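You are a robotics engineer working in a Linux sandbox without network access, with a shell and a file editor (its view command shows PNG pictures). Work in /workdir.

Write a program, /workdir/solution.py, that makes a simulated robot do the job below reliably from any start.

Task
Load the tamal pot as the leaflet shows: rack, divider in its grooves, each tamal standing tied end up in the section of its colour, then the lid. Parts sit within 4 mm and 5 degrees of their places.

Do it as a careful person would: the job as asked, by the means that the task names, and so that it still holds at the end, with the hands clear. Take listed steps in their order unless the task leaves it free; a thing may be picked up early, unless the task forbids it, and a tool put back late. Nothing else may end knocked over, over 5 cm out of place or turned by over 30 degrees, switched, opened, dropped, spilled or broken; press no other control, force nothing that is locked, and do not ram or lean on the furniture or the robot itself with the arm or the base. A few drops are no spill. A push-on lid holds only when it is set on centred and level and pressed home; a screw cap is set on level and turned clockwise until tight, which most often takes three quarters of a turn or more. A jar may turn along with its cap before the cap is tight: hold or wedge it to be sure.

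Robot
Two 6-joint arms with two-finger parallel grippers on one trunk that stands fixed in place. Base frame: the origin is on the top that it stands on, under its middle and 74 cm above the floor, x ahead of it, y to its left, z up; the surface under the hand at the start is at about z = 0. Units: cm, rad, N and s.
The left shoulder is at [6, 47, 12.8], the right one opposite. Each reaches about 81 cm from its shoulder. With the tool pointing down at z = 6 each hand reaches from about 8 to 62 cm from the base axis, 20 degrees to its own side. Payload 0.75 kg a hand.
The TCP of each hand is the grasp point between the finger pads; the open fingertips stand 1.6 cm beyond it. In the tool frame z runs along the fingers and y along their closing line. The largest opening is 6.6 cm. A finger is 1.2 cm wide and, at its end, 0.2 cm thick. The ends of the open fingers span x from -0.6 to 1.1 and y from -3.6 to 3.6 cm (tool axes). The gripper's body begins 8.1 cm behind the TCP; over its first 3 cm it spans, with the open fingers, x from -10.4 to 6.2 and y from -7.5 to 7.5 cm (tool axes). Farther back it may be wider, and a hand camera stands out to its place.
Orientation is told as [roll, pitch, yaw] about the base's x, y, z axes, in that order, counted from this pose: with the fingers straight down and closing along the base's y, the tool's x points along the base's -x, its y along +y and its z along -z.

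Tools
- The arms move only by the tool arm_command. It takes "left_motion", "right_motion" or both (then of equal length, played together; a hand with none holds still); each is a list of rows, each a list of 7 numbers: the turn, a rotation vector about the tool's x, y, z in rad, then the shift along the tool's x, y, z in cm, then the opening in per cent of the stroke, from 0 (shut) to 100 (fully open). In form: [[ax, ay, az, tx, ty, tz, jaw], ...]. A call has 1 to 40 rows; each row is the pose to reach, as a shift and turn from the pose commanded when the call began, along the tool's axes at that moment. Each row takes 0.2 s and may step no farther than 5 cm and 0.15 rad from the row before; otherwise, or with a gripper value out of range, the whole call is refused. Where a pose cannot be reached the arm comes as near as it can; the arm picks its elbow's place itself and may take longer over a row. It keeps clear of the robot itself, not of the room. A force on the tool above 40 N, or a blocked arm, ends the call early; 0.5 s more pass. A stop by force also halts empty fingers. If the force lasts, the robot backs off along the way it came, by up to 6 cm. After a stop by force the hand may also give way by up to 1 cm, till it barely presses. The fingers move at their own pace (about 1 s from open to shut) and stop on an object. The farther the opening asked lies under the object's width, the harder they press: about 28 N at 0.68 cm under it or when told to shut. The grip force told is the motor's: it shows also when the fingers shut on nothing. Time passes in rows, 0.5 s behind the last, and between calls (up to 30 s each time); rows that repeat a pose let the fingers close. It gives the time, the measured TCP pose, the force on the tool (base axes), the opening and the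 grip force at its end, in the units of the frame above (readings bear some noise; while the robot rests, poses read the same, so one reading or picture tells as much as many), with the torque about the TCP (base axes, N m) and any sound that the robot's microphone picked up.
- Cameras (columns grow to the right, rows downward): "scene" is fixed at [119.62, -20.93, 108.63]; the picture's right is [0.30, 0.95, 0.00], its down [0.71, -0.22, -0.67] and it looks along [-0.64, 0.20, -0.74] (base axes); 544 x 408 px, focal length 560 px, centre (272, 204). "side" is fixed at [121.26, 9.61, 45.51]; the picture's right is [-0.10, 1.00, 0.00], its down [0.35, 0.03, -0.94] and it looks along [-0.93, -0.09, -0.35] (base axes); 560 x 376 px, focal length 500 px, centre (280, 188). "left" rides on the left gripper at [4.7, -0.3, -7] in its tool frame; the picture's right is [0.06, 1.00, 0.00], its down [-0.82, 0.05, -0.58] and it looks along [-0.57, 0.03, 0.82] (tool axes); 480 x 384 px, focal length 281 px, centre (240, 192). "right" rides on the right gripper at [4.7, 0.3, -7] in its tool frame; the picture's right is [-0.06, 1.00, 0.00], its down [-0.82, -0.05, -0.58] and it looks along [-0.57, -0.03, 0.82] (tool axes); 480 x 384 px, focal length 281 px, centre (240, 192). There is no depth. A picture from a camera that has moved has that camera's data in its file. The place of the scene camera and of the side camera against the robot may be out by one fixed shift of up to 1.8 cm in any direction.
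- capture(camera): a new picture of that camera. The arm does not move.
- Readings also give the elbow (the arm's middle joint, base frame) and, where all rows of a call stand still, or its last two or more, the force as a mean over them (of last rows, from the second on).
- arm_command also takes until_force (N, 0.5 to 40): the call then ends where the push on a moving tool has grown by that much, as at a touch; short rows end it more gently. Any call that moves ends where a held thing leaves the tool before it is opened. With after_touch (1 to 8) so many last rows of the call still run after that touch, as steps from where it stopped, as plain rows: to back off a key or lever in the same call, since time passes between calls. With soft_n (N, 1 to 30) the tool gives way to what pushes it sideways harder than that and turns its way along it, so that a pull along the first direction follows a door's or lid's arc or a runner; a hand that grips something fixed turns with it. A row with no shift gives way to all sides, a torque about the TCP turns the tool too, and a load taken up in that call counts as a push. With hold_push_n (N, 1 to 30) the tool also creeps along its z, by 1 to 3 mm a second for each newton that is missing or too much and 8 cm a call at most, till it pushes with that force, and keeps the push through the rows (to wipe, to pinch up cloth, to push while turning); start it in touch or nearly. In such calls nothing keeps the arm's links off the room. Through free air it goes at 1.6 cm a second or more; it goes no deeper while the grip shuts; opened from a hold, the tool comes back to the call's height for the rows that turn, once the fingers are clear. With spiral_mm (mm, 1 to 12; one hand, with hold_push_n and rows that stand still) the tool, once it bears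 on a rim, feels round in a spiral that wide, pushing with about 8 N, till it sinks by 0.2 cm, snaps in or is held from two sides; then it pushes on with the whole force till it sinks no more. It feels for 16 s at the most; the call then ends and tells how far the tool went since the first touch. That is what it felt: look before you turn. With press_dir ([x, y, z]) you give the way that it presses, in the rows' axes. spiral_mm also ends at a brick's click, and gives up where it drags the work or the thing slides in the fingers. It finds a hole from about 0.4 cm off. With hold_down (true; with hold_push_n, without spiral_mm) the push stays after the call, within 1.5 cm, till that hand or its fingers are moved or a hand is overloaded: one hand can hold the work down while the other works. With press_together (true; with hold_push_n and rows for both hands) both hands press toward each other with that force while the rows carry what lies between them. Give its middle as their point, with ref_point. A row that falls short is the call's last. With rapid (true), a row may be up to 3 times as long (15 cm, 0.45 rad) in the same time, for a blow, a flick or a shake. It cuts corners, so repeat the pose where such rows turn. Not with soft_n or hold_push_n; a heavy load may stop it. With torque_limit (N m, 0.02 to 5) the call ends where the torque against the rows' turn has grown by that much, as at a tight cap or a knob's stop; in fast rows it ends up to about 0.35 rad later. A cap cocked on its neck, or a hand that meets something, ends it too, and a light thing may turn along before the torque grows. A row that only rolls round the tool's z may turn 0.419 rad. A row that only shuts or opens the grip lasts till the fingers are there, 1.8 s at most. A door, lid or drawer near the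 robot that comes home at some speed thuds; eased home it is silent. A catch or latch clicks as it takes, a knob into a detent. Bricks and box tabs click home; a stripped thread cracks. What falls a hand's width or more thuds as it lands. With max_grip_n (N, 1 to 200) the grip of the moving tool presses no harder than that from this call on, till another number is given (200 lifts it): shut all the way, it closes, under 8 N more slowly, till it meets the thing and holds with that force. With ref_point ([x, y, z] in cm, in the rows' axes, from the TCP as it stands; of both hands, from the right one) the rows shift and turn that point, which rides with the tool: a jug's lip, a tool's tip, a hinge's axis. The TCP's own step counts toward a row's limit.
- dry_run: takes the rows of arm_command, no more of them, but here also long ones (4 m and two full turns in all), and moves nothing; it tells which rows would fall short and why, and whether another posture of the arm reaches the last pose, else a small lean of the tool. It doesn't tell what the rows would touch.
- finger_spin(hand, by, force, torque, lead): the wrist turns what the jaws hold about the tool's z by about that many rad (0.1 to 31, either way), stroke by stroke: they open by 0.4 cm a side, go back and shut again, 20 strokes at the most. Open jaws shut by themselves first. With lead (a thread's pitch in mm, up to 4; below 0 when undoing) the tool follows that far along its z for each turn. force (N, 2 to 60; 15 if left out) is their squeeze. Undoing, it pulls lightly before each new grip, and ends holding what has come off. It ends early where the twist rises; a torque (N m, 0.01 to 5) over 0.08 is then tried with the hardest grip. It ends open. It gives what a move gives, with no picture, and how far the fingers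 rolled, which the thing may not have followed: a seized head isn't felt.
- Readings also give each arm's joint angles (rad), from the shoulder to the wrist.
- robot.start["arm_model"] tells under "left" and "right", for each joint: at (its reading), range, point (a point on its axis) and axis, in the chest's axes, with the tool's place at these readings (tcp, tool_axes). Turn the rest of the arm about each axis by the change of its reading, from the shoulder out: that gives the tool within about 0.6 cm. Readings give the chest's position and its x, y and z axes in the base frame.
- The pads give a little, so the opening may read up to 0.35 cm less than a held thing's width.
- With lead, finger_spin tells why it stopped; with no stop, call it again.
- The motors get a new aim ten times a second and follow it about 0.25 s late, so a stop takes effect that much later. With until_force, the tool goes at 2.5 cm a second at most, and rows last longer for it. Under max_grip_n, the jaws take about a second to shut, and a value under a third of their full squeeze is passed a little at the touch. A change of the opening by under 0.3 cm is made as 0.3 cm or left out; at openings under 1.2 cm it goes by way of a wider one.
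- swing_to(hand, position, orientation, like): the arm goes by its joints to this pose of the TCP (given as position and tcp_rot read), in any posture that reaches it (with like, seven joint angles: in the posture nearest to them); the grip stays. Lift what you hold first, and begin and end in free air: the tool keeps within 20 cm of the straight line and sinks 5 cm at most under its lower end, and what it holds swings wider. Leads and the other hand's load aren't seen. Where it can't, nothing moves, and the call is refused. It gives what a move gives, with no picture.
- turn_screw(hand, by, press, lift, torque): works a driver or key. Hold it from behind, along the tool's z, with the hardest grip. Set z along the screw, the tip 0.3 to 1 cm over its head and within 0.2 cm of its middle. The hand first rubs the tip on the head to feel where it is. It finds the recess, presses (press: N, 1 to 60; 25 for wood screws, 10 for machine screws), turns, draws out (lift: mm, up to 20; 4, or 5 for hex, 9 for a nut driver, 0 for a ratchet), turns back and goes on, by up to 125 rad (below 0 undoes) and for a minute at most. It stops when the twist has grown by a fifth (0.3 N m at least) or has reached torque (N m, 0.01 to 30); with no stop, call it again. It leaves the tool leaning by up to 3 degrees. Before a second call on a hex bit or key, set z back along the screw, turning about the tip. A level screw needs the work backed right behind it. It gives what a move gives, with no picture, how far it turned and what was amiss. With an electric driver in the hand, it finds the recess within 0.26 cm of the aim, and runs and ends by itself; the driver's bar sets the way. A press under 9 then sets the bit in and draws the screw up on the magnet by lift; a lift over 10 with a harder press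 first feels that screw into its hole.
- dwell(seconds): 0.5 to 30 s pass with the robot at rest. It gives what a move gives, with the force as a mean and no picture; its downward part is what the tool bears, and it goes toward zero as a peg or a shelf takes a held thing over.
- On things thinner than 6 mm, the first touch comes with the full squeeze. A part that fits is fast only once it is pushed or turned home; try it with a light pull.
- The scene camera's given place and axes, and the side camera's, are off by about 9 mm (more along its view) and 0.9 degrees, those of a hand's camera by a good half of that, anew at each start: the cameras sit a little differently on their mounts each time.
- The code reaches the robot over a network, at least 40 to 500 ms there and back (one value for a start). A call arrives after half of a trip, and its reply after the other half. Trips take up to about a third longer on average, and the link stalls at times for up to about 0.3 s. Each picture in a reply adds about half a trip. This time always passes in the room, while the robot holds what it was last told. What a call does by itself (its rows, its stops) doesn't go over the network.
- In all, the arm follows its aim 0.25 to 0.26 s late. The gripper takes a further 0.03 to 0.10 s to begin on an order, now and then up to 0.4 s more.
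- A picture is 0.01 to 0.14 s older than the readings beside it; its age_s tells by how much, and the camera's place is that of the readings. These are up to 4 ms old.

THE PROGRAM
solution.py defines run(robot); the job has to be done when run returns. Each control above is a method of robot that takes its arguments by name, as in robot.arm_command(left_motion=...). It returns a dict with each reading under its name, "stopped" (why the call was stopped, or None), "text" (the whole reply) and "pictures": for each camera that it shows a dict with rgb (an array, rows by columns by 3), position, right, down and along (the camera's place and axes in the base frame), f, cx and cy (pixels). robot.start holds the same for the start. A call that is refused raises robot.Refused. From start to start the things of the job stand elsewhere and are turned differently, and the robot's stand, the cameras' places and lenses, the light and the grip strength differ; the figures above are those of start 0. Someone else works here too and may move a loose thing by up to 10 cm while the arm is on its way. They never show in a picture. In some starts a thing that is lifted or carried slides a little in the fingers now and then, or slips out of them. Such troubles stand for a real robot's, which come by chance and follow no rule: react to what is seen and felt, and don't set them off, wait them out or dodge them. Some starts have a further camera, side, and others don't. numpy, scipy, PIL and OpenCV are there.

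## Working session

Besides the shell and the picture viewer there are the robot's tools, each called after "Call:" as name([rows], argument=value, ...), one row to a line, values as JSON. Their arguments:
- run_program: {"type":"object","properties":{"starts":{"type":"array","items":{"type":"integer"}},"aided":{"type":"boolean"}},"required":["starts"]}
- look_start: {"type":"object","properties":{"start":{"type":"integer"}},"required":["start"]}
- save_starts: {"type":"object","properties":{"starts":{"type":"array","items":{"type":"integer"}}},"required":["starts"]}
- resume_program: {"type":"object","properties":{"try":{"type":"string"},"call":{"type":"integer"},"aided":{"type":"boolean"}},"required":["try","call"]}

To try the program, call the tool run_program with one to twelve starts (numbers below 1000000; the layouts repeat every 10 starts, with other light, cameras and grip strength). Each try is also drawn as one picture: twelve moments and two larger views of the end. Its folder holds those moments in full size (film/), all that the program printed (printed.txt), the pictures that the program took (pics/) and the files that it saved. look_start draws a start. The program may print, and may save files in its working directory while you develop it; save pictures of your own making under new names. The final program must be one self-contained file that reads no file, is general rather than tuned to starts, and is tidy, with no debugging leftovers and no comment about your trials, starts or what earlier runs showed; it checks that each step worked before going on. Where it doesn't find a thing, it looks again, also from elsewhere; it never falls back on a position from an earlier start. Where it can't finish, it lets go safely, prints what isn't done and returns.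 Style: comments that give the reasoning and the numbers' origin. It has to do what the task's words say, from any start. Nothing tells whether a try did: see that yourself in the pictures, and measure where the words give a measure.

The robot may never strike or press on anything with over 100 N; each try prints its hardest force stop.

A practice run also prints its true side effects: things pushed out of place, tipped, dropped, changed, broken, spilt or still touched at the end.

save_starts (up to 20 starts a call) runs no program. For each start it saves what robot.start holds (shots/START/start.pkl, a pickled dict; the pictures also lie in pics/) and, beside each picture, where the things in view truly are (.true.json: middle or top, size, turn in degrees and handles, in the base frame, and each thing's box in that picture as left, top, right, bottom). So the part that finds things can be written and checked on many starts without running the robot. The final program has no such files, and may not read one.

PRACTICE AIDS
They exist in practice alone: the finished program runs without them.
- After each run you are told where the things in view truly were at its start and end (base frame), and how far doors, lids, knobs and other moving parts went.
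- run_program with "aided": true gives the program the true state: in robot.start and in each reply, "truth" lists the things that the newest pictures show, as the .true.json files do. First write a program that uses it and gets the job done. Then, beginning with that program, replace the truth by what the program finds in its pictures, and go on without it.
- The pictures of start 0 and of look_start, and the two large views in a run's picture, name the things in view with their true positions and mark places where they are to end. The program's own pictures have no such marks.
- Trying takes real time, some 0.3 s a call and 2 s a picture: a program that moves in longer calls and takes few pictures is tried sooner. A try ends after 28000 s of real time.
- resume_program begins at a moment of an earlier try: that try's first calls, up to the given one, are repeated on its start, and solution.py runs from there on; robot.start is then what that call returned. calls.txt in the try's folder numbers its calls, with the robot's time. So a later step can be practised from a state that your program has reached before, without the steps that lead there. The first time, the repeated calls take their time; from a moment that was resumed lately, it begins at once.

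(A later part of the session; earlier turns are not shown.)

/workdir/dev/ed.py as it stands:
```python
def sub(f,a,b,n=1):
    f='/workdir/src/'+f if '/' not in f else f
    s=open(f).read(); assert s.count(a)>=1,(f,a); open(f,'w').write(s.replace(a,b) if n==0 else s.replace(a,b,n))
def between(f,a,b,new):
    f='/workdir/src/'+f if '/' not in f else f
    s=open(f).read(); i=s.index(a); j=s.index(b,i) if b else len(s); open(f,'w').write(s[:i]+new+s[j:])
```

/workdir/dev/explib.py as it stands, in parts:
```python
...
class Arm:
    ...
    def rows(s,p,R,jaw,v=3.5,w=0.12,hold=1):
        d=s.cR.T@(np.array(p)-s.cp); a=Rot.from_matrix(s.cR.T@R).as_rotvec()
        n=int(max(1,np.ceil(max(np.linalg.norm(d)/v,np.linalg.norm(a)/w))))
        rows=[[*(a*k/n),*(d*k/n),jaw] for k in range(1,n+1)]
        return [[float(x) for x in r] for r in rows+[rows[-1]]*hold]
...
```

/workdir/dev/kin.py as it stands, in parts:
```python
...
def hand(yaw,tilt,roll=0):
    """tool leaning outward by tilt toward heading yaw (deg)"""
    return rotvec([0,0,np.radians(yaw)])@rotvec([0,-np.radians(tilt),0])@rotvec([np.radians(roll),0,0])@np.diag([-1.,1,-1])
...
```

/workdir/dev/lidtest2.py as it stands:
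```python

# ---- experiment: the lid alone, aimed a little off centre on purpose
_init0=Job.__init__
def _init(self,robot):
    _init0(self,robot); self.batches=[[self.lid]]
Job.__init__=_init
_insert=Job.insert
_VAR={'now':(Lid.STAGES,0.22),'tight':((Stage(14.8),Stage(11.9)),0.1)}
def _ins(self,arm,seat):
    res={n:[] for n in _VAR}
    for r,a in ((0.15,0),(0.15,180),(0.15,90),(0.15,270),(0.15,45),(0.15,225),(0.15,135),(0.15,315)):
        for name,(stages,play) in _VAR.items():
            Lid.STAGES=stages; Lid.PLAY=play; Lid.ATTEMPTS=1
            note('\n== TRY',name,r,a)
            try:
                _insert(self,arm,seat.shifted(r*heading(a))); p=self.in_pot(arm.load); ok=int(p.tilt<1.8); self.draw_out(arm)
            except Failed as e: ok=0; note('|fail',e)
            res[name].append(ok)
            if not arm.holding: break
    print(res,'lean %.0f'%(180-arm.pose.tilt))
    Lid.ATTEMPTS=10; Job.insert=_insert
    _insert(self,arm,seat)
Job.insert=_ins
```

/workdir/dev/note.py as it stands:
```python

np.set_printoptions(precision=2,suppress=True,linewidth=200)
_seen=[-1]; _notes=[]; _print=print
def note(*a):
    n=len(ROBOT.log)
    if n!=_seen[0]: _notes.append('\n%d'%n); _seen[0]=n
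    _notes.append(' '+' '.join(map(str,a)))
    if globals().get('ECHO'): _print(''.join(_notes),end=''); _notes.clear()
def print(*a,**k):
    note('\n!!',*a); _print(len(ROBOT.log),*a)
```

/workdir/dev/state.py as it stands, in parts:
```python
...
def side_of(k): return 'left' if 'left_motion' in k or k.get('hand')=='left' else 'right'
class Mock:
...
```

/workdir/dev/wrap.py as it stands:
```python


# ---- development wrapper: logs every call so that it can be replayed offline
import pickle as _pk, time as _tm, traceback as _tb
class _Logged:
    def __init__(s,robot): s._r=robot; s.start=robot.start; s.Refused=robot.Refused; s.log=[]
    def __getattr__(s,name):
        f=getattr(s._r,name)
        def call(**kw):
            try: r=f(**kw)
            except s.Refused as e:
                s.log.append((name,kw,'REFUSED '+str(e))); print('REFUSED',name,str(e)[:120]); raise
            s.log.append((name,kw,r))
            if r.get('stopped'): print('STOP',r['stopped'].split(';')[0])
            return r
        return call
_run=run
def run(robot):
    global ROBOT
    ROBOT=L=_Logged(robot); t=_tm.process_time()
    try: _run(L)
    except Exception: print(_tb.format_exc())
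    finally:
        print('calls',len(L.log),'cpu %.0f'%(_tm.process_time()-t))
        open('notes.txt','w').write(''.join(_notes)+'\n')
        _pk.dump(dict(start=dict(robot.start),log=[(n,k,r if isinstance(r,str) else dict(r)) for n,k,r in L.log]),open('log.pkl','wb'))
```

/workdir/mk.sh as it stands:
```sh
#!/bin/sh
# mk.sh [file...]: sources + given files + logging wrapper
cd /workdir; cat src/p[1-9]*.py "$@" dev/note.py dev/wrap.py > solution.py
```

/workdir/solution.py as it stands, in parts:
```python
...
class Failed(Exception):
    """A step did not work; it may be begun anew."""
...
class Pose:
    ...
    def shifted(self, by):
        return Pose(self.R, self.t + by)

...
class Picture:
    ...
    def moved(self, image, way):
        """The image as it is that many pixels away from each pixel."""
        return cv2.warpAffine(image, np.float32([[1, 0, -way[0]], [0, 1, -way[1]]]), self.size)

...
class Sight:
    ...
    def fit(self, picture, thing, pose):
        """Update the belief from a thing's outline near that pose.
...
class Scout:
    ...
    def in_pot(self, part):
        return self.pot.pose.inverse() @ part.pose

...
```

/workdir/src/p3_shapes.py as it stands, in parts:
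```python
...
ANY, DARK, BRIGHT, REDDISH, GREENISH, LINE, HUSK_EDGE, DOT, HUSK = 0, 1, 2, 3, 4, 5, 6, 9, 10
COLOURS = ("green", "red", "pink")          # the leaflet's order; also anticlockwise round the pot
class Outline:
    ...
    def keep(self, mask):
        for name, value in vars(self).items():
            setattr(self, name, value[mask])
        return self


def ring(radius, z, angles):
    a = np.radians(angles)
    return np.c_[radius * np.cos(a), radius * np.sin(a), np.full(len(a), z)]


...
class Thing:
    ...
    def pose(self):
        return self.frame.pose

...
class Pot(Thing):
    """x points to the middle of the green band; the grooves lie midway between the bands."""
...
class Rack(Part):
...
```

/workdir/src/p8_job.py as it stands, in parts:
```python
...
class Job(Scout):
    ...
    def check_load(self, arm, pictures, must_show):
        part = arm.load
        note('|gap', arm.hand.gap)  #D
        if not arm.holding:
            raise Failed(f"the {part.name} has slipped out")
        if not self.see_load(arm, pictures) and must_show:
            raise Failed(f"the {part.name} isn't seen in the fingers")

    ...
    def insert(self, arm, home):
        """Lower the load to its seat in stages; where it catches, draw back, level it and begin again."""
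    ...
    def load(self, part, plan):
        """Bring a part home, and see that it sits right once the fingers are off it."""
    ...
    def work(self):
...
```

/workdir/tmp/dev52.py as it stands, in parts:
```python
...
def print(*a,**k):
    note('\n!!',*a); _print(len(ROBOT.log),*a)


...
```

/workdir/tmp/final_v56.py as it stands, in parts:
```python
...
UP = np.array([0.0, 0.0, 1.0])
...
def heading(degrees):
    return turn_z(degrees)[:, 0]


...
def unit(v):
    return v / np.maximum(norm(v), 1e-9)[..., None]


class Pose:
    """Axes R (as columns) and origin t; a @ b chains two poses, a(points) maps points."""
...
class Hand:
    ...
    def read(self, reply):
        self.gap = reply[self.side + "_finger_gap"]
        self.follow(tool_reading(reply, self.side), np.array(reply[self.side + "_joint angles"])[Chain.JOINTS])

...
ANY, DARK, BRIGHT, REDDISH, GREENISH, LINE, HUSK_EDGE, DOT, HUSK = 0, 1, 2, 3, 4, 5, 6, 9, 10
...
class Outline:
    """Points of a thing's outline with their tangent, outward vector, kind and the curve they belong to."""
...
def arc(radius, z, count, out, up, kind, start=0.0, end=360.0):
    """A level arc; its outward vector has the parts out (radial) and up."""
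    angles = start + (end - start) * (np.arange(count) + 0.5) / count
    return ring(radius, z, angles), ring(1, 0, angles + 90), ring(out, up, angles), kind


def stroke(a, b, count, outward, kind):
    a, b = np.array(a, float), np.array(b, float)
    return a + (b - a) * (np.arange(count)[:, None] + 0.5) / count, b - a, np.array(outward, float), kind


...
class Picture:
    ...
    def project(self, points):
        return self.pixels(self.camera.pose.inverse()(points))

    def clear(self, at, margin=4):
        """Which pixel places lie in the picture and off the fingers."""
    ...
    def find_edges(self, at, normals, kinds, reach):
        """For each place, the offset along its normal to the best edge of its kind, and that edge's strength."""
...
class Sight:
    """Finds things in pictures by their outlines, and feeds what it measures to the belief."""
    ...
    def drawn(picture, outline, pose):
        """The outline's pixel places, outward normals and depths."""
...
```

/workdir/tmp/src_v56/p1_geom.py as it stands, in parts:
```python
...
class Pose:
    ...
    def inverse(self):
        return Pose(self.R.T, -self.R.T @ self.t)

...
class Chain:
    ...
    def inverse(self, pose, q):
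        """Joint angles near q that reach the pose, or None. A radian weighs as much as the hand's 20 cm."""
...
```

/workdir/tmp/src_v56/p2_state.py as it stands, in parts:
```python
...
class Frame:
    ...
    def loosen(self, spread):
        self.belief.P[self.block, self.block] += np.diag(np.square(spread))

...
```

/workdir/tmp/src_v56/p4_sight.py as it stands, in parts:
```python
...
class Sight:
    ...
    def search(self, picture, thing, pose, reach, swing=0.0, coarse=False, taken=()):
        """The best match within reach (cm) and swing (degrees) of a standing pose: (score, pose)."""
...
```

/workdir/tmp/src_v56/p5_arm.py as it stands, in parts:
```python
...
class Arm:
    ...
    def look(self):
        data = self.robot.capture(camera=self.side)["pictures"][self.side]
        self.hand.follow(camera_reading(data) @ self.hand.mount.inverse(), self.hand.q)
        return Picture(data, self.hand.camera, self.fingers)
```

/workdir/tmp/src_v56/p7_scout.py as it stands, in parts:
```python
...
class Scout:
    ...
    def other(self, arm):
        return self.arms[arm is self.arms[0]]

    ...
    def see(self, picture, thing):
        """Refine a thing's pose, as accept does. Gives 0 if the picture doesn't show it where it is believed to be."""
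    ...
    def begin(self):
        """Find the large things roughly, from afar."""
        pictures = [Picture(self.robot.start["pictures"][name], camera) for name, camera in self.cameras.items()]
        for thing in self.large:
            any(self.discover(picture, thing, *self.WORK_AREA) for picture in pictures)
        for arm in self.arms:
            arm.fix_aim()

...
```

View /workdir/tmp/lidshow.png

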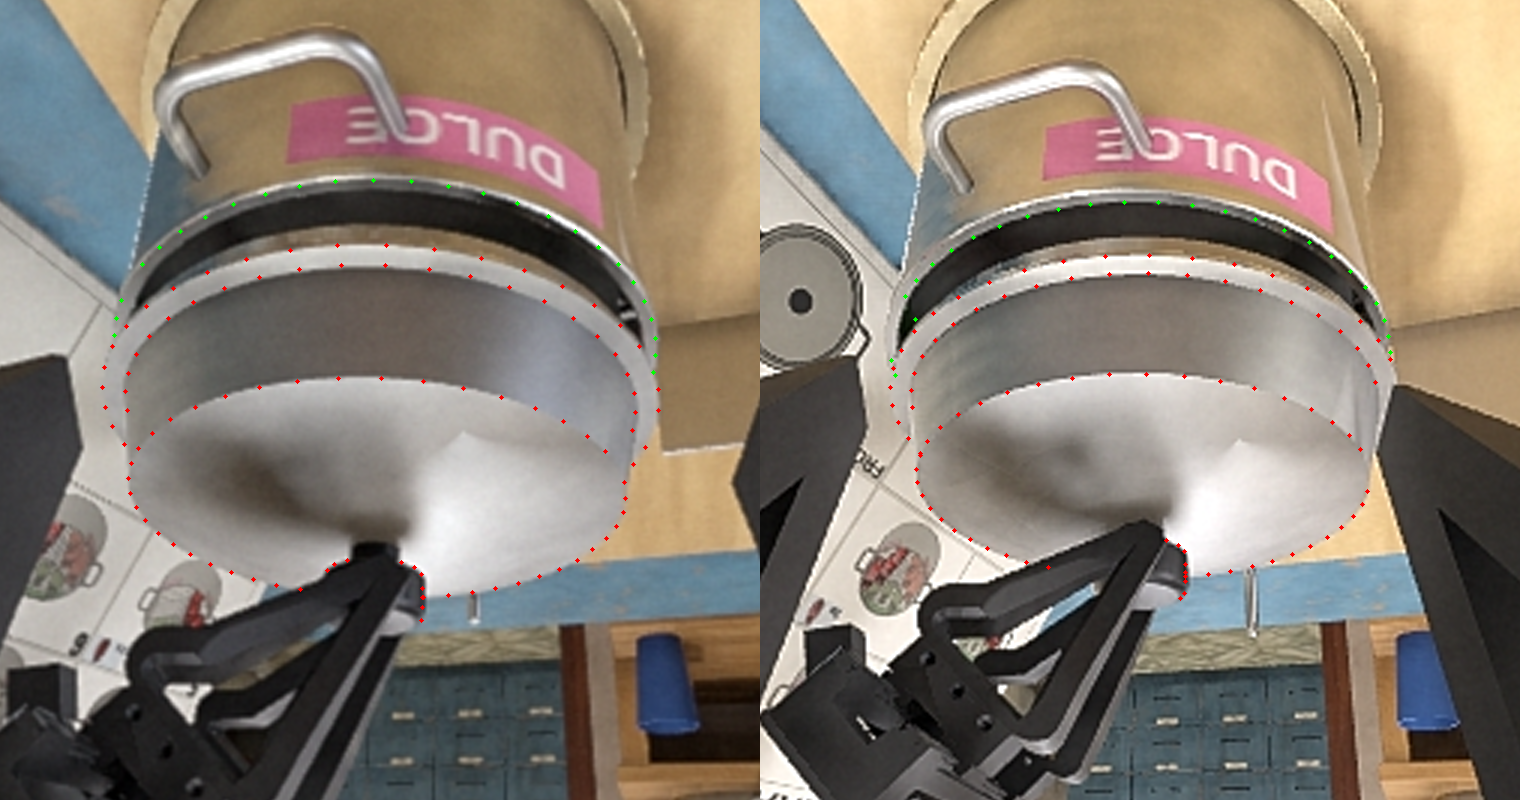

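```bash
cd /workdir && cat > dev/lidbias.py <<'EOF'
"""lidbias.py VARIANT RUN...: replays with another watch, and tells the error of the lid's place on the pot"""
import sys,pickle,io,contextlib,numpy as np
sys.path.insert(0,'dev'); import state
np.set_printoptions(suppress=True,linewidth=200)
var=sys.argv[1]
for name in sys.argv[2:]:
    G,D=state.load(name); G['ECHO']=False
    M=G['ROBOT']=state.Mock(D,10**6); Job=G['Job']; out=[]; T={}
    def watch(self,arm,entering=False,G=G,_w=Job.watch):
        if arm.load is not self.lid: return _w(self,arm,entering)
        pictures=[self.other(arm).look(),arm.look()]
        if var=='now':
            self.pot.frame.loosen(G['spread_of']([0.03,0.03,0],0,0.2)); [self.see(p,self.pot) for p in pictures]
        sc=self.sight.search(pictures[0],self.pot,self.pot.pose,0.4)[0]
        self.check_load(arm,pictures,True)
        for n,k,r in M.log[-6:]:
            if not isinstance(r,str): T.update({t['name']:t for t in r.get('truth',[])})
        if 'domed lid' in T and T['domed lid']['tilt']<=1:
            d=self.lid.pose(3.7*G['UP'])-self.pot.pose(11.5*G['UP']); tr=np.array(T['domed lid']['centre'])-np.array(T['tamal pot']['centre'])
            out.append(np.r_[(d-tr)[:2],sc])
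    Job.watch=watch
    job=Job(M)
    with contextlib.redirect_stdout(io.StringIO()):
        try: job.begin(); job.work()
        except state.End: pass
    o=np.array(out)
    if len(o): print(var,name,len(o),'first6',o[:6,:2].mean(0).round(2),'all',o[:,:2].mean(0).round(2),'sd',o[:,:2].std(0).round(2),'score min %.2f'%o[:,2].min(),flush=True)
EOF
export OPENBLAS_NUM_THREADS=1; R="063_start148 063_start152 063_start56 064_start90 064_start152"; (timeout 560 python3 dev/lidbias.py now $R > tmp/b0.txt 2>&1 & timeout 560 python3 dev/lidbias.py frozen $R > tmp/b1.txt 2>&1; wait); cat tmp/b0.txt tmp/b1.txt
```

```text
now 063_start148 45 first6 [-0.12  0.14] all [-0.12  0.13] sd [0.05 0.04] score min 0.56
now 063_start152 45 first6 [-0.09  0.04] all [-0.08  0.13] sd [0.04 0.06] score min 0.53
now 063_start56 47 first6 [-0.    0.12] all [-0.05  0.12] sd [0.06 0.05] score min 0.58
now 064_start90 52 first6 [-0.22  0.22] all [-0.31  0.26] sd [0.06 0.06] score min 0.58
DIVERGED at 87 capture swing_to
frozen 063_start148 9 first6 [-0.1   0.08] all [-0.1   0.05] sd [0.05 0.06] score min 0.58
DIVERGED at 77 arm_command swing_to
frozen 063_start152 8 first6 [-0.07 -0.07] all [-0.07 -0.06] sd [0.02 0.02] score min 0.54
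DIVERGED at 84 capture arm_command
frozen 063_start56 7 first6 [0.   0.03] all [-0.01  0.01] sd [0.06 0.07] score min 0.58
DIVERGED at 64 arm_command swing_to
frozen 064_start90 3 first6 [-0.09  0.3 ] all [-0.09  0.3 ] sd [0.03 0.05] score min 0.58
DIVERGED at 56 capture arm_command
frozen 064_start152 2 first6 [ 0.03 -0.21] all [ 0.03 -0.21] sd [0.01 0.06] score min 0.57
```

```bash
cd /workdir && cat > dev/potviews.py <<'EOF'
"""potviews.py RUN: replays, and dumps each picture in which the whole pot was fitted from well aside"""
import sys,pickle,io,contextlib,numpy as np
sys.path.insert(0,'dev'); import state
for name in sys.argv[1:]:
    G,D=state.load(name); G['ECHO']=False
    M=G['ROBOT']=state.Mock(D,10**6); Job=G['Job']; out=[]
    def accept(self,p,thing,pose,_a=Job.accept):
        r=_a(self,p,thing,pose)
        if thing is self.pot and r and p.fingers and len(self.tuned)==2:
            c=self.pot.pose.inverse()@p.camera.pose
            if np.hypot(*c.t[:2])>14: out.append(dict(call=len(M.log),rgb=p.data['rgb'],f=p.f,centre=p.centre,R=c.R,t=c.t,share=r,load=[a.load.name for a in self.arms if a.load]))
        return r
    Job.accept=accept
    job=Job(M)
    with contextlib.redirect_stdout(io.StringIO()):
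        try: job.begin(); job.work()
        except state.End: pass
    pickle.dump(out,open(f'tmp/potviews_{name}.pkl','wb')); print(name,len(out))
    for o in out:
        if not o['load']: print(o['call'],'bearing %.0f dist %.0f z %.0f share %.2f'%(np.degrees(np.arctan2(o['t'][1],o['t'][0])),np.hypot(*o['t'][:2]),o['t'][2],o['share']))
EOF
export OPENBLAS_NUM_THREADS=1; (timeout 560 python3 dev/potviews.py 058_start90 > tmp/b0.txt 2>&1 & timeout 560 python3 dev/potviews.py 058_start92 > tmp/b1.txt 2>&1; wait); cat tmp/b0.txt tmp/b1.txt
```

```text
058_start90 35
34 bearing -108 dist 26 z 29 share 0.74
65 bearing 33 dist 24 z 29 share 0.92
108 bearing 33 dist 27 z 31 share 0.93
133 bearing 33 dist 23 z 28 share 0.86
158 bearing 33 dist 24 z 28 share 0.95
183 bearing 33 dist 24 z 28 share 0.93
210 bearing 19 dist 20 z 32 share 0.93
233 bearing 18 dist 20 z 32 share 0.92
259 bearing 18 dist 20 z 32 share 0.87
280 bearing 33 dist 24 z 28 share 0.84
306 bearing 18 dist 20 z 32 share 0.88
337 bearing -109 dist 26 z 29 share 0.77
058_start92 40
28 bearing -108 dist 26 z 29 share 0.89
37 bearing -93 dist 26 z 29 share 0.89
94 bearing 33 dist 22 z 34 share 0.88
141 bearing 18 dist 28 z 39 share 0.80
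173 bearing 33 dist 25 z 29 share 0.87
197 bearing 33 dist 26 z 29 share 0.92
221 bearing 33 dist 26 z 29 share 0.90
247 bearing 18 dist 22 z 33 share 0.85
276 bearing 18 dist 22 z 33 share 0.85
299 bearing 18 dist 22 z 33 share 0.87
325 bearing 18 dist 22 z 33 share 0.86
350 bearing 18 dist 22 z 33 share 0.88
380 bearing -107 dist 26 z 29 share 0.77
```

```bash
cd /workdir && cat > dev/unwrap.py <<'EOF'
import sys,pickle,numpy as np,cv2
R=float(sys.argv[1]); rows=[]
for name,call in zip(sys.argv[2::2],sys.argv[3::2]):
    o=[o for o in pickle.load(open(f'tmp/potviews_{name}.pkl','rb')) if o['call']==int(call)][0]
    b=np.degrees(np.arctan2(o['t'][1],o['t'][0])); mid=120*round(b/120)
    ang=np.radians(mid+np.arange(-70,70,0.1)); z=np.arange(12.5,3,-0.04)
    P=np.stack(np.broadcast_arrays(R*np.cos(ang)[None],R*np.sin(ang)[None],z[:,None]),-1)
    s=(P-o['t'])@o['R']; px=(o['f']*s[...,:2]/s[...,2:]+o['centre']).astype(np.float32)
    im=cv2.remap(o['rgb'][...,::-1].copy(),px[...,0],px[...,1],cv2.INTER_CUBIC)
    for a in range(-60,61,10): cv2.line(im,((a+70)*10,0),((a+70)*10,10),(0,255,255),1); cv2.putText(im,str(a),((a+70)*10+2,20),0,0.4,(0,255,255))
    for h in range(4,13): y=int((12.5-h)/0.04); cv2.line(im,(0,y),(30,y),(0,255,255),1); cv2.putText(im,str(h),(32,y+4),0,0.4,(0,255,255))
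    cv2.putText(im,f'{name} {call} eye {b-mid:.0f}',(1150,230),0,0.5,(255,255,255)); rows.append(im)
cv2.imwrite('tmp/unwrap.png',np.vstack(rows))
EOF
python3 dev/unwrap.py 8.7 058_start90 34 058_start90 337 058_start92 37 058_start90 210
```

```text
(no output)
```

View /workdir/tmp/unwrap.png

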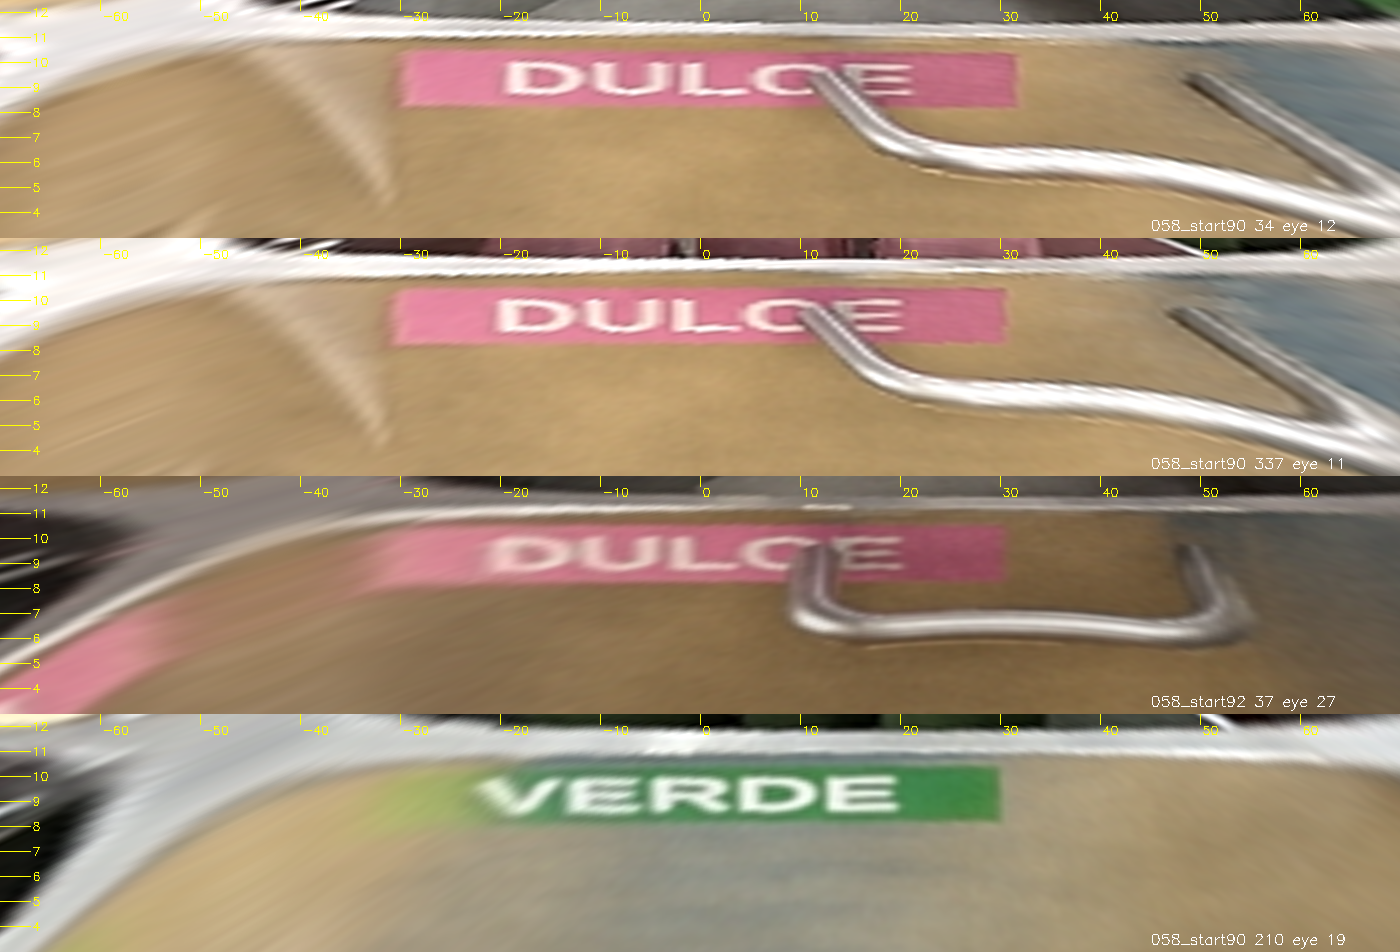

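```bash
cd /workdir && cat > dev/labelfit.py <<'EOF'
import sys,pickle,numpy as np,types
from scipy.optimize import least_squares
G={}; exec(open('tmp/final_v56.py').read(),G); globals().update({k:G[k] for k in 'Picture Pose Outline arc stroke heading UP unit Sight REDDISH GREENISH'.split()})
V=[o for n in ('058_start90','058_start92') for o in pickle.load(open(f'tmp/potviews_{n}.pkl','rb')) if o['load']!=['lid'] and o['share']>0.7]
def outl(p,eye):
    r,lo,hi,half=p; cs=[]
    for k in range(3):
        kind=GREENISH if k==0 else REDDISH; a,b=120*k-half,120*k+half
        cs+=[arc(r,hi,18,0,1,kind,a,b),arc(r,lo,18,0,-1,kind,a,b)]
        for ang,side in((a,-90),(b,90)):
            at=r*heading(ang); cs.append(stroke(at+(lo+.3)*UP,at+(hi-.3)*UP,4,heading(ang+side),kind))
    return Outline(cs)
p0=np.array([8.7,8.22,10.45,30.3]); obs=[]
for o in V:
    cam=types.SimpleNamespace(pose=Pose(o['R'],o['t']),wood=np.zeros((3,2)))
    pic=Picture(dict(rgb=o['rgb'],f=o['f'],cx=o['centre'][0]+.5,cy=o['centre'][1]+.5),cam)
    ol=outl(p0,o['t']); m=np.sum(unit(o['t']-ol.points)*unit(ol.points*[1,1,0]),1)>0.3
    at,n,_=Sight.drawn(pic,ol,Pose()); idx=np.flatnonzero(m&pic.clear(at))
    if len(idx)<10: continue
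    off,st=pic.find_edges(at[idx],n[idx],ol.kind[idx],2.5); g=st>0.012; idx=idx[g]
    obs.append((pic,idx,at[idx]+off[g,None]*n[idx],n[idx],ol.curve[idx],o))
def res(p):
    ol=outl(p,None); return np.concatenate([np.sum((f-pic.project(ol.points[i]))*n,1) for pic,i,f,n,c,o in obs])
print(len(obs),'views')
for free in ([0,1,2,3],[1,2,3]):
    def f(x): p=p0.copy(); p[free]=x; return res(p)
    s=least_squares(f,p0[free],loss='cauchy',f_scale=0.5); p=p0.copy(); p[free]=s.x; r=res(p); print(p.round(3),'median |res| %.2f'%np.median(abs(r)))
    c=np.concatenate([o[4] for o in obs])
    print({int(k):(int((c==k).sum()),round(float(np.median(r[c==k])),2)) for k in np.unique(c)})
EOF
OPENBLAS_NUM_THREADS=1 python3 dev/labelfit.py
```

```text
69 views
[ 8.802  8.408 10.661 29.824] median |res| 0.28
{0: (698, 0.04), 1: (668, 0.06), 3: (208, -0.08), 8: (279, 0.03), 9: (266, -0.06), 10: (32, -0.21), 11: (67, 0.94)}
[ 8.7    8.243 10.507 29.895] median |res| 0.33
{0: (698, -0.04), 1: (668, 0.2), 3: (208, -0.15), 8: (279, 0.34), 9: (266, -0.14), 10: (32, 0.72), 11: (67, 0.96)}
```

```bash
cd /workdir && python3 - <<'EOF'
import sys; sys.path.insert(0,'dev')
from ed import sub,between
between('p3_shapes.py','class Pot(Thing):','class Rack(Part):','''class Pot(Thing):
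    """x points to the middle of the green band; the grooves lie midway between the bands."""
    SYMMETRY = 360.0
    HEIGHT, BEAD, BEAD_Z, FLOOR = 11.5, 8.93, 11.44, 0.4
    # Each section has a band of its colour inside the wall and a label outside: radius, bottom, top and half the angle.
    BAND, LABEL = (8.49, 9.05, 11.29, 45.1), (8.8, 8.41, 10.66, 30.0)
    TUBES = ((8.65, 0.0, 11.5),)
    BULK = ([(0, 0, FLOOR, BEAD)] + [(*p, 1.0) for p in ring(9.4, 11.6, np.arange(0, 360, 10))]
            + [(x, y, 10.5, 2) for x in (-2, 2) for y in (-10, 10)])       # floor, wall and handles
    covered = False     # whether the lid hangs over it and hides the bands

    def outline(self, eye):
        radius, low, high, half = self.LABEL if self.covered else self.BAND
        curves = [arc(self.BEAD, self.BEAD_Z, 60, 1, 0, ANY)]
        for k, colour in enumerate(COLOURS):
            kind = GREENISH if colour == "green" else REDDISH
            start, end = 120 * k - half, 120 * k + half
            curves += [arc(radius, high, 18, 0, 1, kind, start, end), arc(radius, low, 18, 0, -1, kind, start, end)]
            for angle, side in ((start, -90), (end, 90)):
                at = radius * heading(angle)
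                curves.append(stroke(at + (low + 0.3) * UP, at + (high - 0.3) * UP, 4, heading(angle + side), kind))
        outline = Outline(curves)
        rim, outside = outline.curve == 0, np.sum(unit(eye - outline.points) * unit(outline.points * [1, 1, 0]), axis=1)
        # A mark shows only from well off its wall's plane. The near rim stands before the pot's own steel, and
        # its highlight passes for its edge: without the far rim and the bands, it would draw the fit away.
        return outline.keep(np.where(rim, outside < 0.3, outside > 0.3) if self.covered else rim | (outside < -0.15))


''')
between('p8_job.py','''        seen = [self.see(picture, self.pot) for picture in pictures]
        # The lid may hide''','''        if arm.load is self.divider:''','''        self.pot.covered = arm.load is self.lid
        seen = [self.see(picture, self.pot) for picture in pictures]
        # The lid may hide too much of it for a fit. Even so it scores 0.5 in its place, and under 0.4 if moved.
        gone = entering and not any(seen) and self.sight.search(pictures[0], self.pot, self.pot.pose, 0.4)[0] < 0.43
        self.pot.covered = False
        if gone:
            self.sure.discard(self.pot)
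            raise Failed("the pot is no longer where it was")
''')
EOF
grep -n "BAND" src/*.py; ./mk.sh; cp solution.py tmp/dev57.py
cat > dev/lidbias2.py <<'EOF'
"""lidbias2.py SRC RUN...: replays up to the lid's first watch, then feeds the log to SRC's watch; error of the lid's place on the pot"""
import sys,pickle,io,contextlib,numpy as np
sys.path.insert(0,'dev'); import state
np.set_printoptions(suppress=True,linewidth=200)
src=sys.argv[1]
H={}; exec(open(src).read().split('# ---- development wrapper')[0],H)
class First(BaseException): pass
for name in sys.argv[2:]:
    G,D=state.load(name); G['ECHO']=False; H['ECHO']=False
    M=G['ROBOT']=H['ROBOT']=state.Mock(D,10**6); Job=G['Job']; out=[]; T={}
    def watch(self,arm,entering=False,_w=Job.watch):
        if arm.load is self.lid: raise First
        return _w(self,arm,entering)
    Job.watch=watch
    job=Job(M)
    with contextlib.redirect_stdout(io.StringIO()):
        try: job.begin(); job.work()
        except state.End: print(name,'no lid',file=sys.stderr); continue
        except First: pass
    job.pot.__class__=H['Pot']
    arm=[a for a in job.arms if a.load][0]; L=D['log']; A={a.side:a for a in job.arms}; sc=[]
    while len(M.log)<len(L)-1:
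        i=len(M.log); n,k,r=L[i]
        if n!='capture':
            M.log.append(L[i])
            if not isinstance(r,str): a=A[state.side_of(k)]; a.hand.read(r); a.reply=r
            if not arm.holding or arm.hand.gap>4: break
            continue
        if k['camera']!=job.other(arm).side or L[i+1][0]!='capture': M.log.append(L[i]); continue
        seen=[]; _s=G['Job'].see
        def see(p,t): r=_s(job,p,t); seen.append((r,job.sight.search(p,t,t.pose,0.4)[0],max(job.sight.search(p,t,t.pose.shifted(d*H['heading'](a)),0.4)[0] for d in (1.5,4) for a in range(0,360,90)) if len(out)<3 and not seen else 0)); return r
        job.see=see
        try: H['Job'].watch(job,arm,True)
        except (H['Failed'],G['Failed']) as e: print('failed',i,e); continue
        for n,k,r in M.log[-6:]:
            if not isinstance(r,str): T.update({t['name']:t for t in r.get('truth',[])})
        sc.append(seen[0])
        if 'domed lid' in T and T['domed lid']['tilt']<=1:
            d=job.lid.pose(3.7*G['UP'])-job.pot.pose(11.5*G['UP']); tr=np.array(T['domed lid']['centre'])-np.array(T['tamal pot']['centre'])
            out.append((d-tr))
    o=np.array(out); sc=np.array(sc,float)
    if len(o): print(name,len(o),'first3',o[:3,:2].mean(0).round(2),'all',o.mean(0).round(2),'sd',o.std(0).round(2),'share min %.2f med %.2f score min %.2f moved max %.2f'%(sc[:,0].min(),np.median(sc[:,0]),sc[:,1].min(),sc[:,2].max()),flush=True)
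    else: print(name,'last',job.in_pot(job.lid).t.round(2),sc.round(2).tolist(),flush=True)
EOF
export OPENBLAS_NUM_THREADS=1; (timeout 560 python3 dev/lidbias2.py tmp/dev57.py 063_start148 063_start152 063_start56 063_start90 062_start152 > tmp/b0.txt 2>&1 & timeout 560 python3 dev/lidbias2.py tmp/dev57.py 064_start90 064_start152 064_start56 064_start148 062_start56 > tmp/b1.txt 2>&1; wait); cat tmp/b0.txt tmp/b1.txt
```

```text
src/p3_shapes.py:185:    BAND, LABEL = (8.49, 9.05, 11.29, 45.1), (8.8, 8.41, 10.66, 30.0)
src/p3_shapes.py:192:        radius, low, high, half = self.LABEL if self.covered else self.BAND
063_start148 45 first3 [-0.    0.02] all [-0.02 -0.04 -5.85] sd [0.04 0.05 0.04] share min 0.84 med 0.91 score min 0.65 moved max 0.31
063_start152 45 first3 [-0.04 -0.09] all [-0.02 -0.1  -5.88] sd [0.04 0.05 0.04] share min 0.77 med 0.86 score min 0.62 moved max 0.34
063_start56 47 first3 [0.03 0.05] all [ 0.01 -0.   -5.83] sd [0.04 0.05 0.03] share min 0.87 med 0.92 score min 0.67 moved max 0.32
063_start90 49 first3 [0.05 0.1 ] all [ 0.04 -0.01 -5.85] sd [0.04 0.06 0.03] share min 0.87 med 0.91 score min 0.65 moved max 0.36
064_start90 52 first3 [0.   0.14] all [ 0.03  0.03 -5.86] sd [0.05 0.06 0.04] share min 0.00 med 0.93 score min 0.65 moved max 0.40
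064_start152 29 first3 [ 0.01 -0.14] all [-0.01 -0.11 -5.89] sd [0.04 0.04 0.04] share min 0.74 med 0.85 score min 0.63 moved max 0.33
064_start56 30 first3 [0.05 0.02] all [-0.01 -0.01 -5.84] sd [0.04 0.06 0.04] share min 0.87 med 0.92 score min 0.67 moved max 0.31
064_start148 30 first3 [0.03 0.06] all [-0.01 -0.02 -5.82] sd [0.04 0.05 0.04] share min 0.85 med 0.92 score min 0.65 moved max 0.34
```

```bash
cd /workdir && python3 - <<'EOF'
import sys; sys.path.insert(0,'dev')
from ed import sub,between
between('p8_job.py','''        self.pot.covered = arm.load is self.lid''','''            self.sure.discard(self.pot)
            raise Failed("the pot is no longer where it was")
        if arm.load is self.divider''','''        self.pot.covered = arm.load is self.lid
        seen = [self.see(picture, self.pot) for picture in pictures]
        self.pot.covered = False
        # The lid may hide too much of it for a fit. Even so its rim scores 0.5 in its place, and under 0.4 if moved.
        if entering and not any(seen) and self.sight.search(pictures[0], self.pot, self.pot.pose, 0.4)[0] < 0.43:
''')
EOF
diff -r src tmp/src_v56; ./mk.sh; cp solution.py tmp/dev57.py
export OPENBLAS_NUM_THREADS=1; (python3 dev/lidbias2.py tmp/dev57.py 058_start90 046_start0 045_start3 045_start7 041_start140 041_start56 > tmp/b0.txt 2>&1 & python3 dev/lidbias2.py tmp/dev57.py 058_start92 046_start2 045_start4 045_start8 041_start141 041_start144 > tmp/b1.txt 2>&1; wait); cat tmp/b0.txt tmp/b1.txt
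```

```text
diff -r src/p3_shapes.py tmp/src_v56/p3_shapes.py
149d148
<     DODGE = 0.0                 # how far that line is moved away from the side on which it has caught
184,185c183
<     # Each section has a band of its colour inside the wall and a label outside: radius, bottom, top and half the angle.
<     BAND, LABEL = (8.49, 9.05, 11.29, 45.1), (8.8, 8.41, 10.66, 30.0)
---
>     BAND_R, BAND_LOW, BAND_HIGH, BAND_HALF = 8.49, 9.05, 11.29, 45.1
189d186
<     covered = False     # whether the lid hangs over it and hides the bands
192d188
<         radius, low, high, half = self.LABEL if self.covered else self.BAND
196,197c192,194
<             start, end = 120 * k - half, 120 * k + half
<             curves += [arc(radius, high, 18, 0, 1, kind, start, end), arc(radius, low, 18, 0, -1, kind, start, end)]
---
>             start, end = 120 * k - self.BAND_HALF, 120 * k + self.BAND_HALF
>             curves += [arc(self.BAND_R, self.BAND_HIGH, 18, 0, 1, kind, start, end),
>                        arc(self.BAND_R, self.BAND_LOW, 18, 0, -1, kind, start, end)]
199,200c196,198
<                 at = radius * heading(angle)
<                 curves.append(stroke(at + (low + 0.3) * UP, at + (high - 0.3) * UP, 4, heading(angle + side), kind))
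---
>                 at = self.BAND_R * heading(angle)
>                 curves.append(stroke(at + (self.BAND_LOW + 0.3) * UP, at + (self.BAND_HIGH - 0.3) * UP, 4,
>                                      heading(angle + side), kind))
202,205c200,202
<         rim, outside = outline.curve == 0, np.sum(unit(eye - outline.points) * unit(outline.points * [1, 1, 0]), axis=1)
<         # A mark shows only from well off its wall's plane. The near rim stands before the pot's own steel, and
<         # its highlight passes for its edge: without the far rim and the bands, it would draw the fit away.
<         return outline.keep(np.where(rim, outside < 0.3, outside > 0.3) if self.covered else rim | (outside < -0.15))
---
>         # A band shows only from well inside its wall's plane.
>         square_on = np.sum(unit(eye - outline.points) * -unit(outline.points * [1, 1, 0]), axis=1) > 0.15
>         return outline.keep(square_on | (outline.curve == 0))
272,273c269
<     # Its skirt has some 2 mm of play in the pot's mouth; a dodge is half of that.
<     STAGES, REST, DODGE = (Stage(14.8), Stage(12.2)), 10.53, 0.1
---
>     STAGES, REST = (Stage(14.8), Stage(12.2)), 10.53
diff -r src/p8_job.py tmp/src_v56/p8_job.py
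135d134
<         self.pot.covered = arm.load is self.lid
137,138c136
<         self.pot.covered = False
<         # The lid may hide too much of it for a fit. Even so its rim scores 0.5 in its place, and under 0.4 if moved.
---
>         # The lid may hide too much of it for a fit. Even so it scores 0.5 in its place, and under 0.4 if moved.
198c196
<     def insert(self, arm, home):
---
>     def insert(self, arm, seat):
200c198
<         part, entry, seat = arm.load, arm.load.STAGES[0], home
---
>         part, entry = arm.load, arm.load.STAGES[0]
219,221d216
<             # Tipped by the rim, its foot swings out to the side that has caught. Older dodges count for half.
<             outward = unit((self.in_pot(part).t - home.t) * [1, 1, 0])
<             seat = home.toward(seat, 0.5).shifted(-part.DODGE * outward)
058_start90 3 first3 [0.04 0.03] all [ 0.04  0.03 -5.83] sd [0.01 0.01 0.03] share min 0.92 med 0.94 score min 0.64 moved max 0.36
Traceback (most recent call last):
  File "/workdir/dev/lidbias2.py", line 9, in <module>
    G,D=state.load(name); G['ECHO']=False; H['ECHO']=False
        ~~~~~~~~~~^^^^^^
  File "/workdir/dev/state.py", line 31, in load
    D=pickle.load(open(run+'/log.pkl','rb')); src=src or run+'/solution.py'
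                  ~~~~^^^^^^^^^^^^^^^^^^^^^
FileNotFoundError: [Errno 2] No such file or directory: '/workdir/runs/046_start0/log.pkl'
058_start92 3 first3 [-0.   -0.03] all [-0.   -0.03 -5.85] sd [0.05 0.04 0.04] share min 0.88 med 0.89 score min 0.67 moved max 0.36
Traceback (most recent call last):
  File "/workdir/dev/lidbias2.py", line 9, in <module>
    G,D=state.load(name); G['ECHO']=False; H['ECHO']=False
        ~~~~~~~~~~^^^^^^
  File "/workdir/dev/state.py", line 31, in load
    D=pickle.load(open(run+'/log.pkl','rb')); src=src or run+'/solution.py'
                  ~~~~^^^^^^^^^^^^^^^^^^^^^
FileNotFoundError: [Errno 2] No such file or directory: '/workdir/runs/046_start2/log.pkl'
```

```bash
cd /workdir && sed -e "s/^_VAR=.*/_VAR={'now':(Lid.STAGES,0.22)}/" dev/lidtest2.py > dev/lidtest4.py && ./mk.sh dev/lidtest4.py && python3 -c "import ast;ast.parse(open('solution.py').read())"; df -h /workdir | tail -1; rm -f runs/06[23]_*/log.pkl
```

```text
/dev/vda        252G  7.6G   74G  10% /
```

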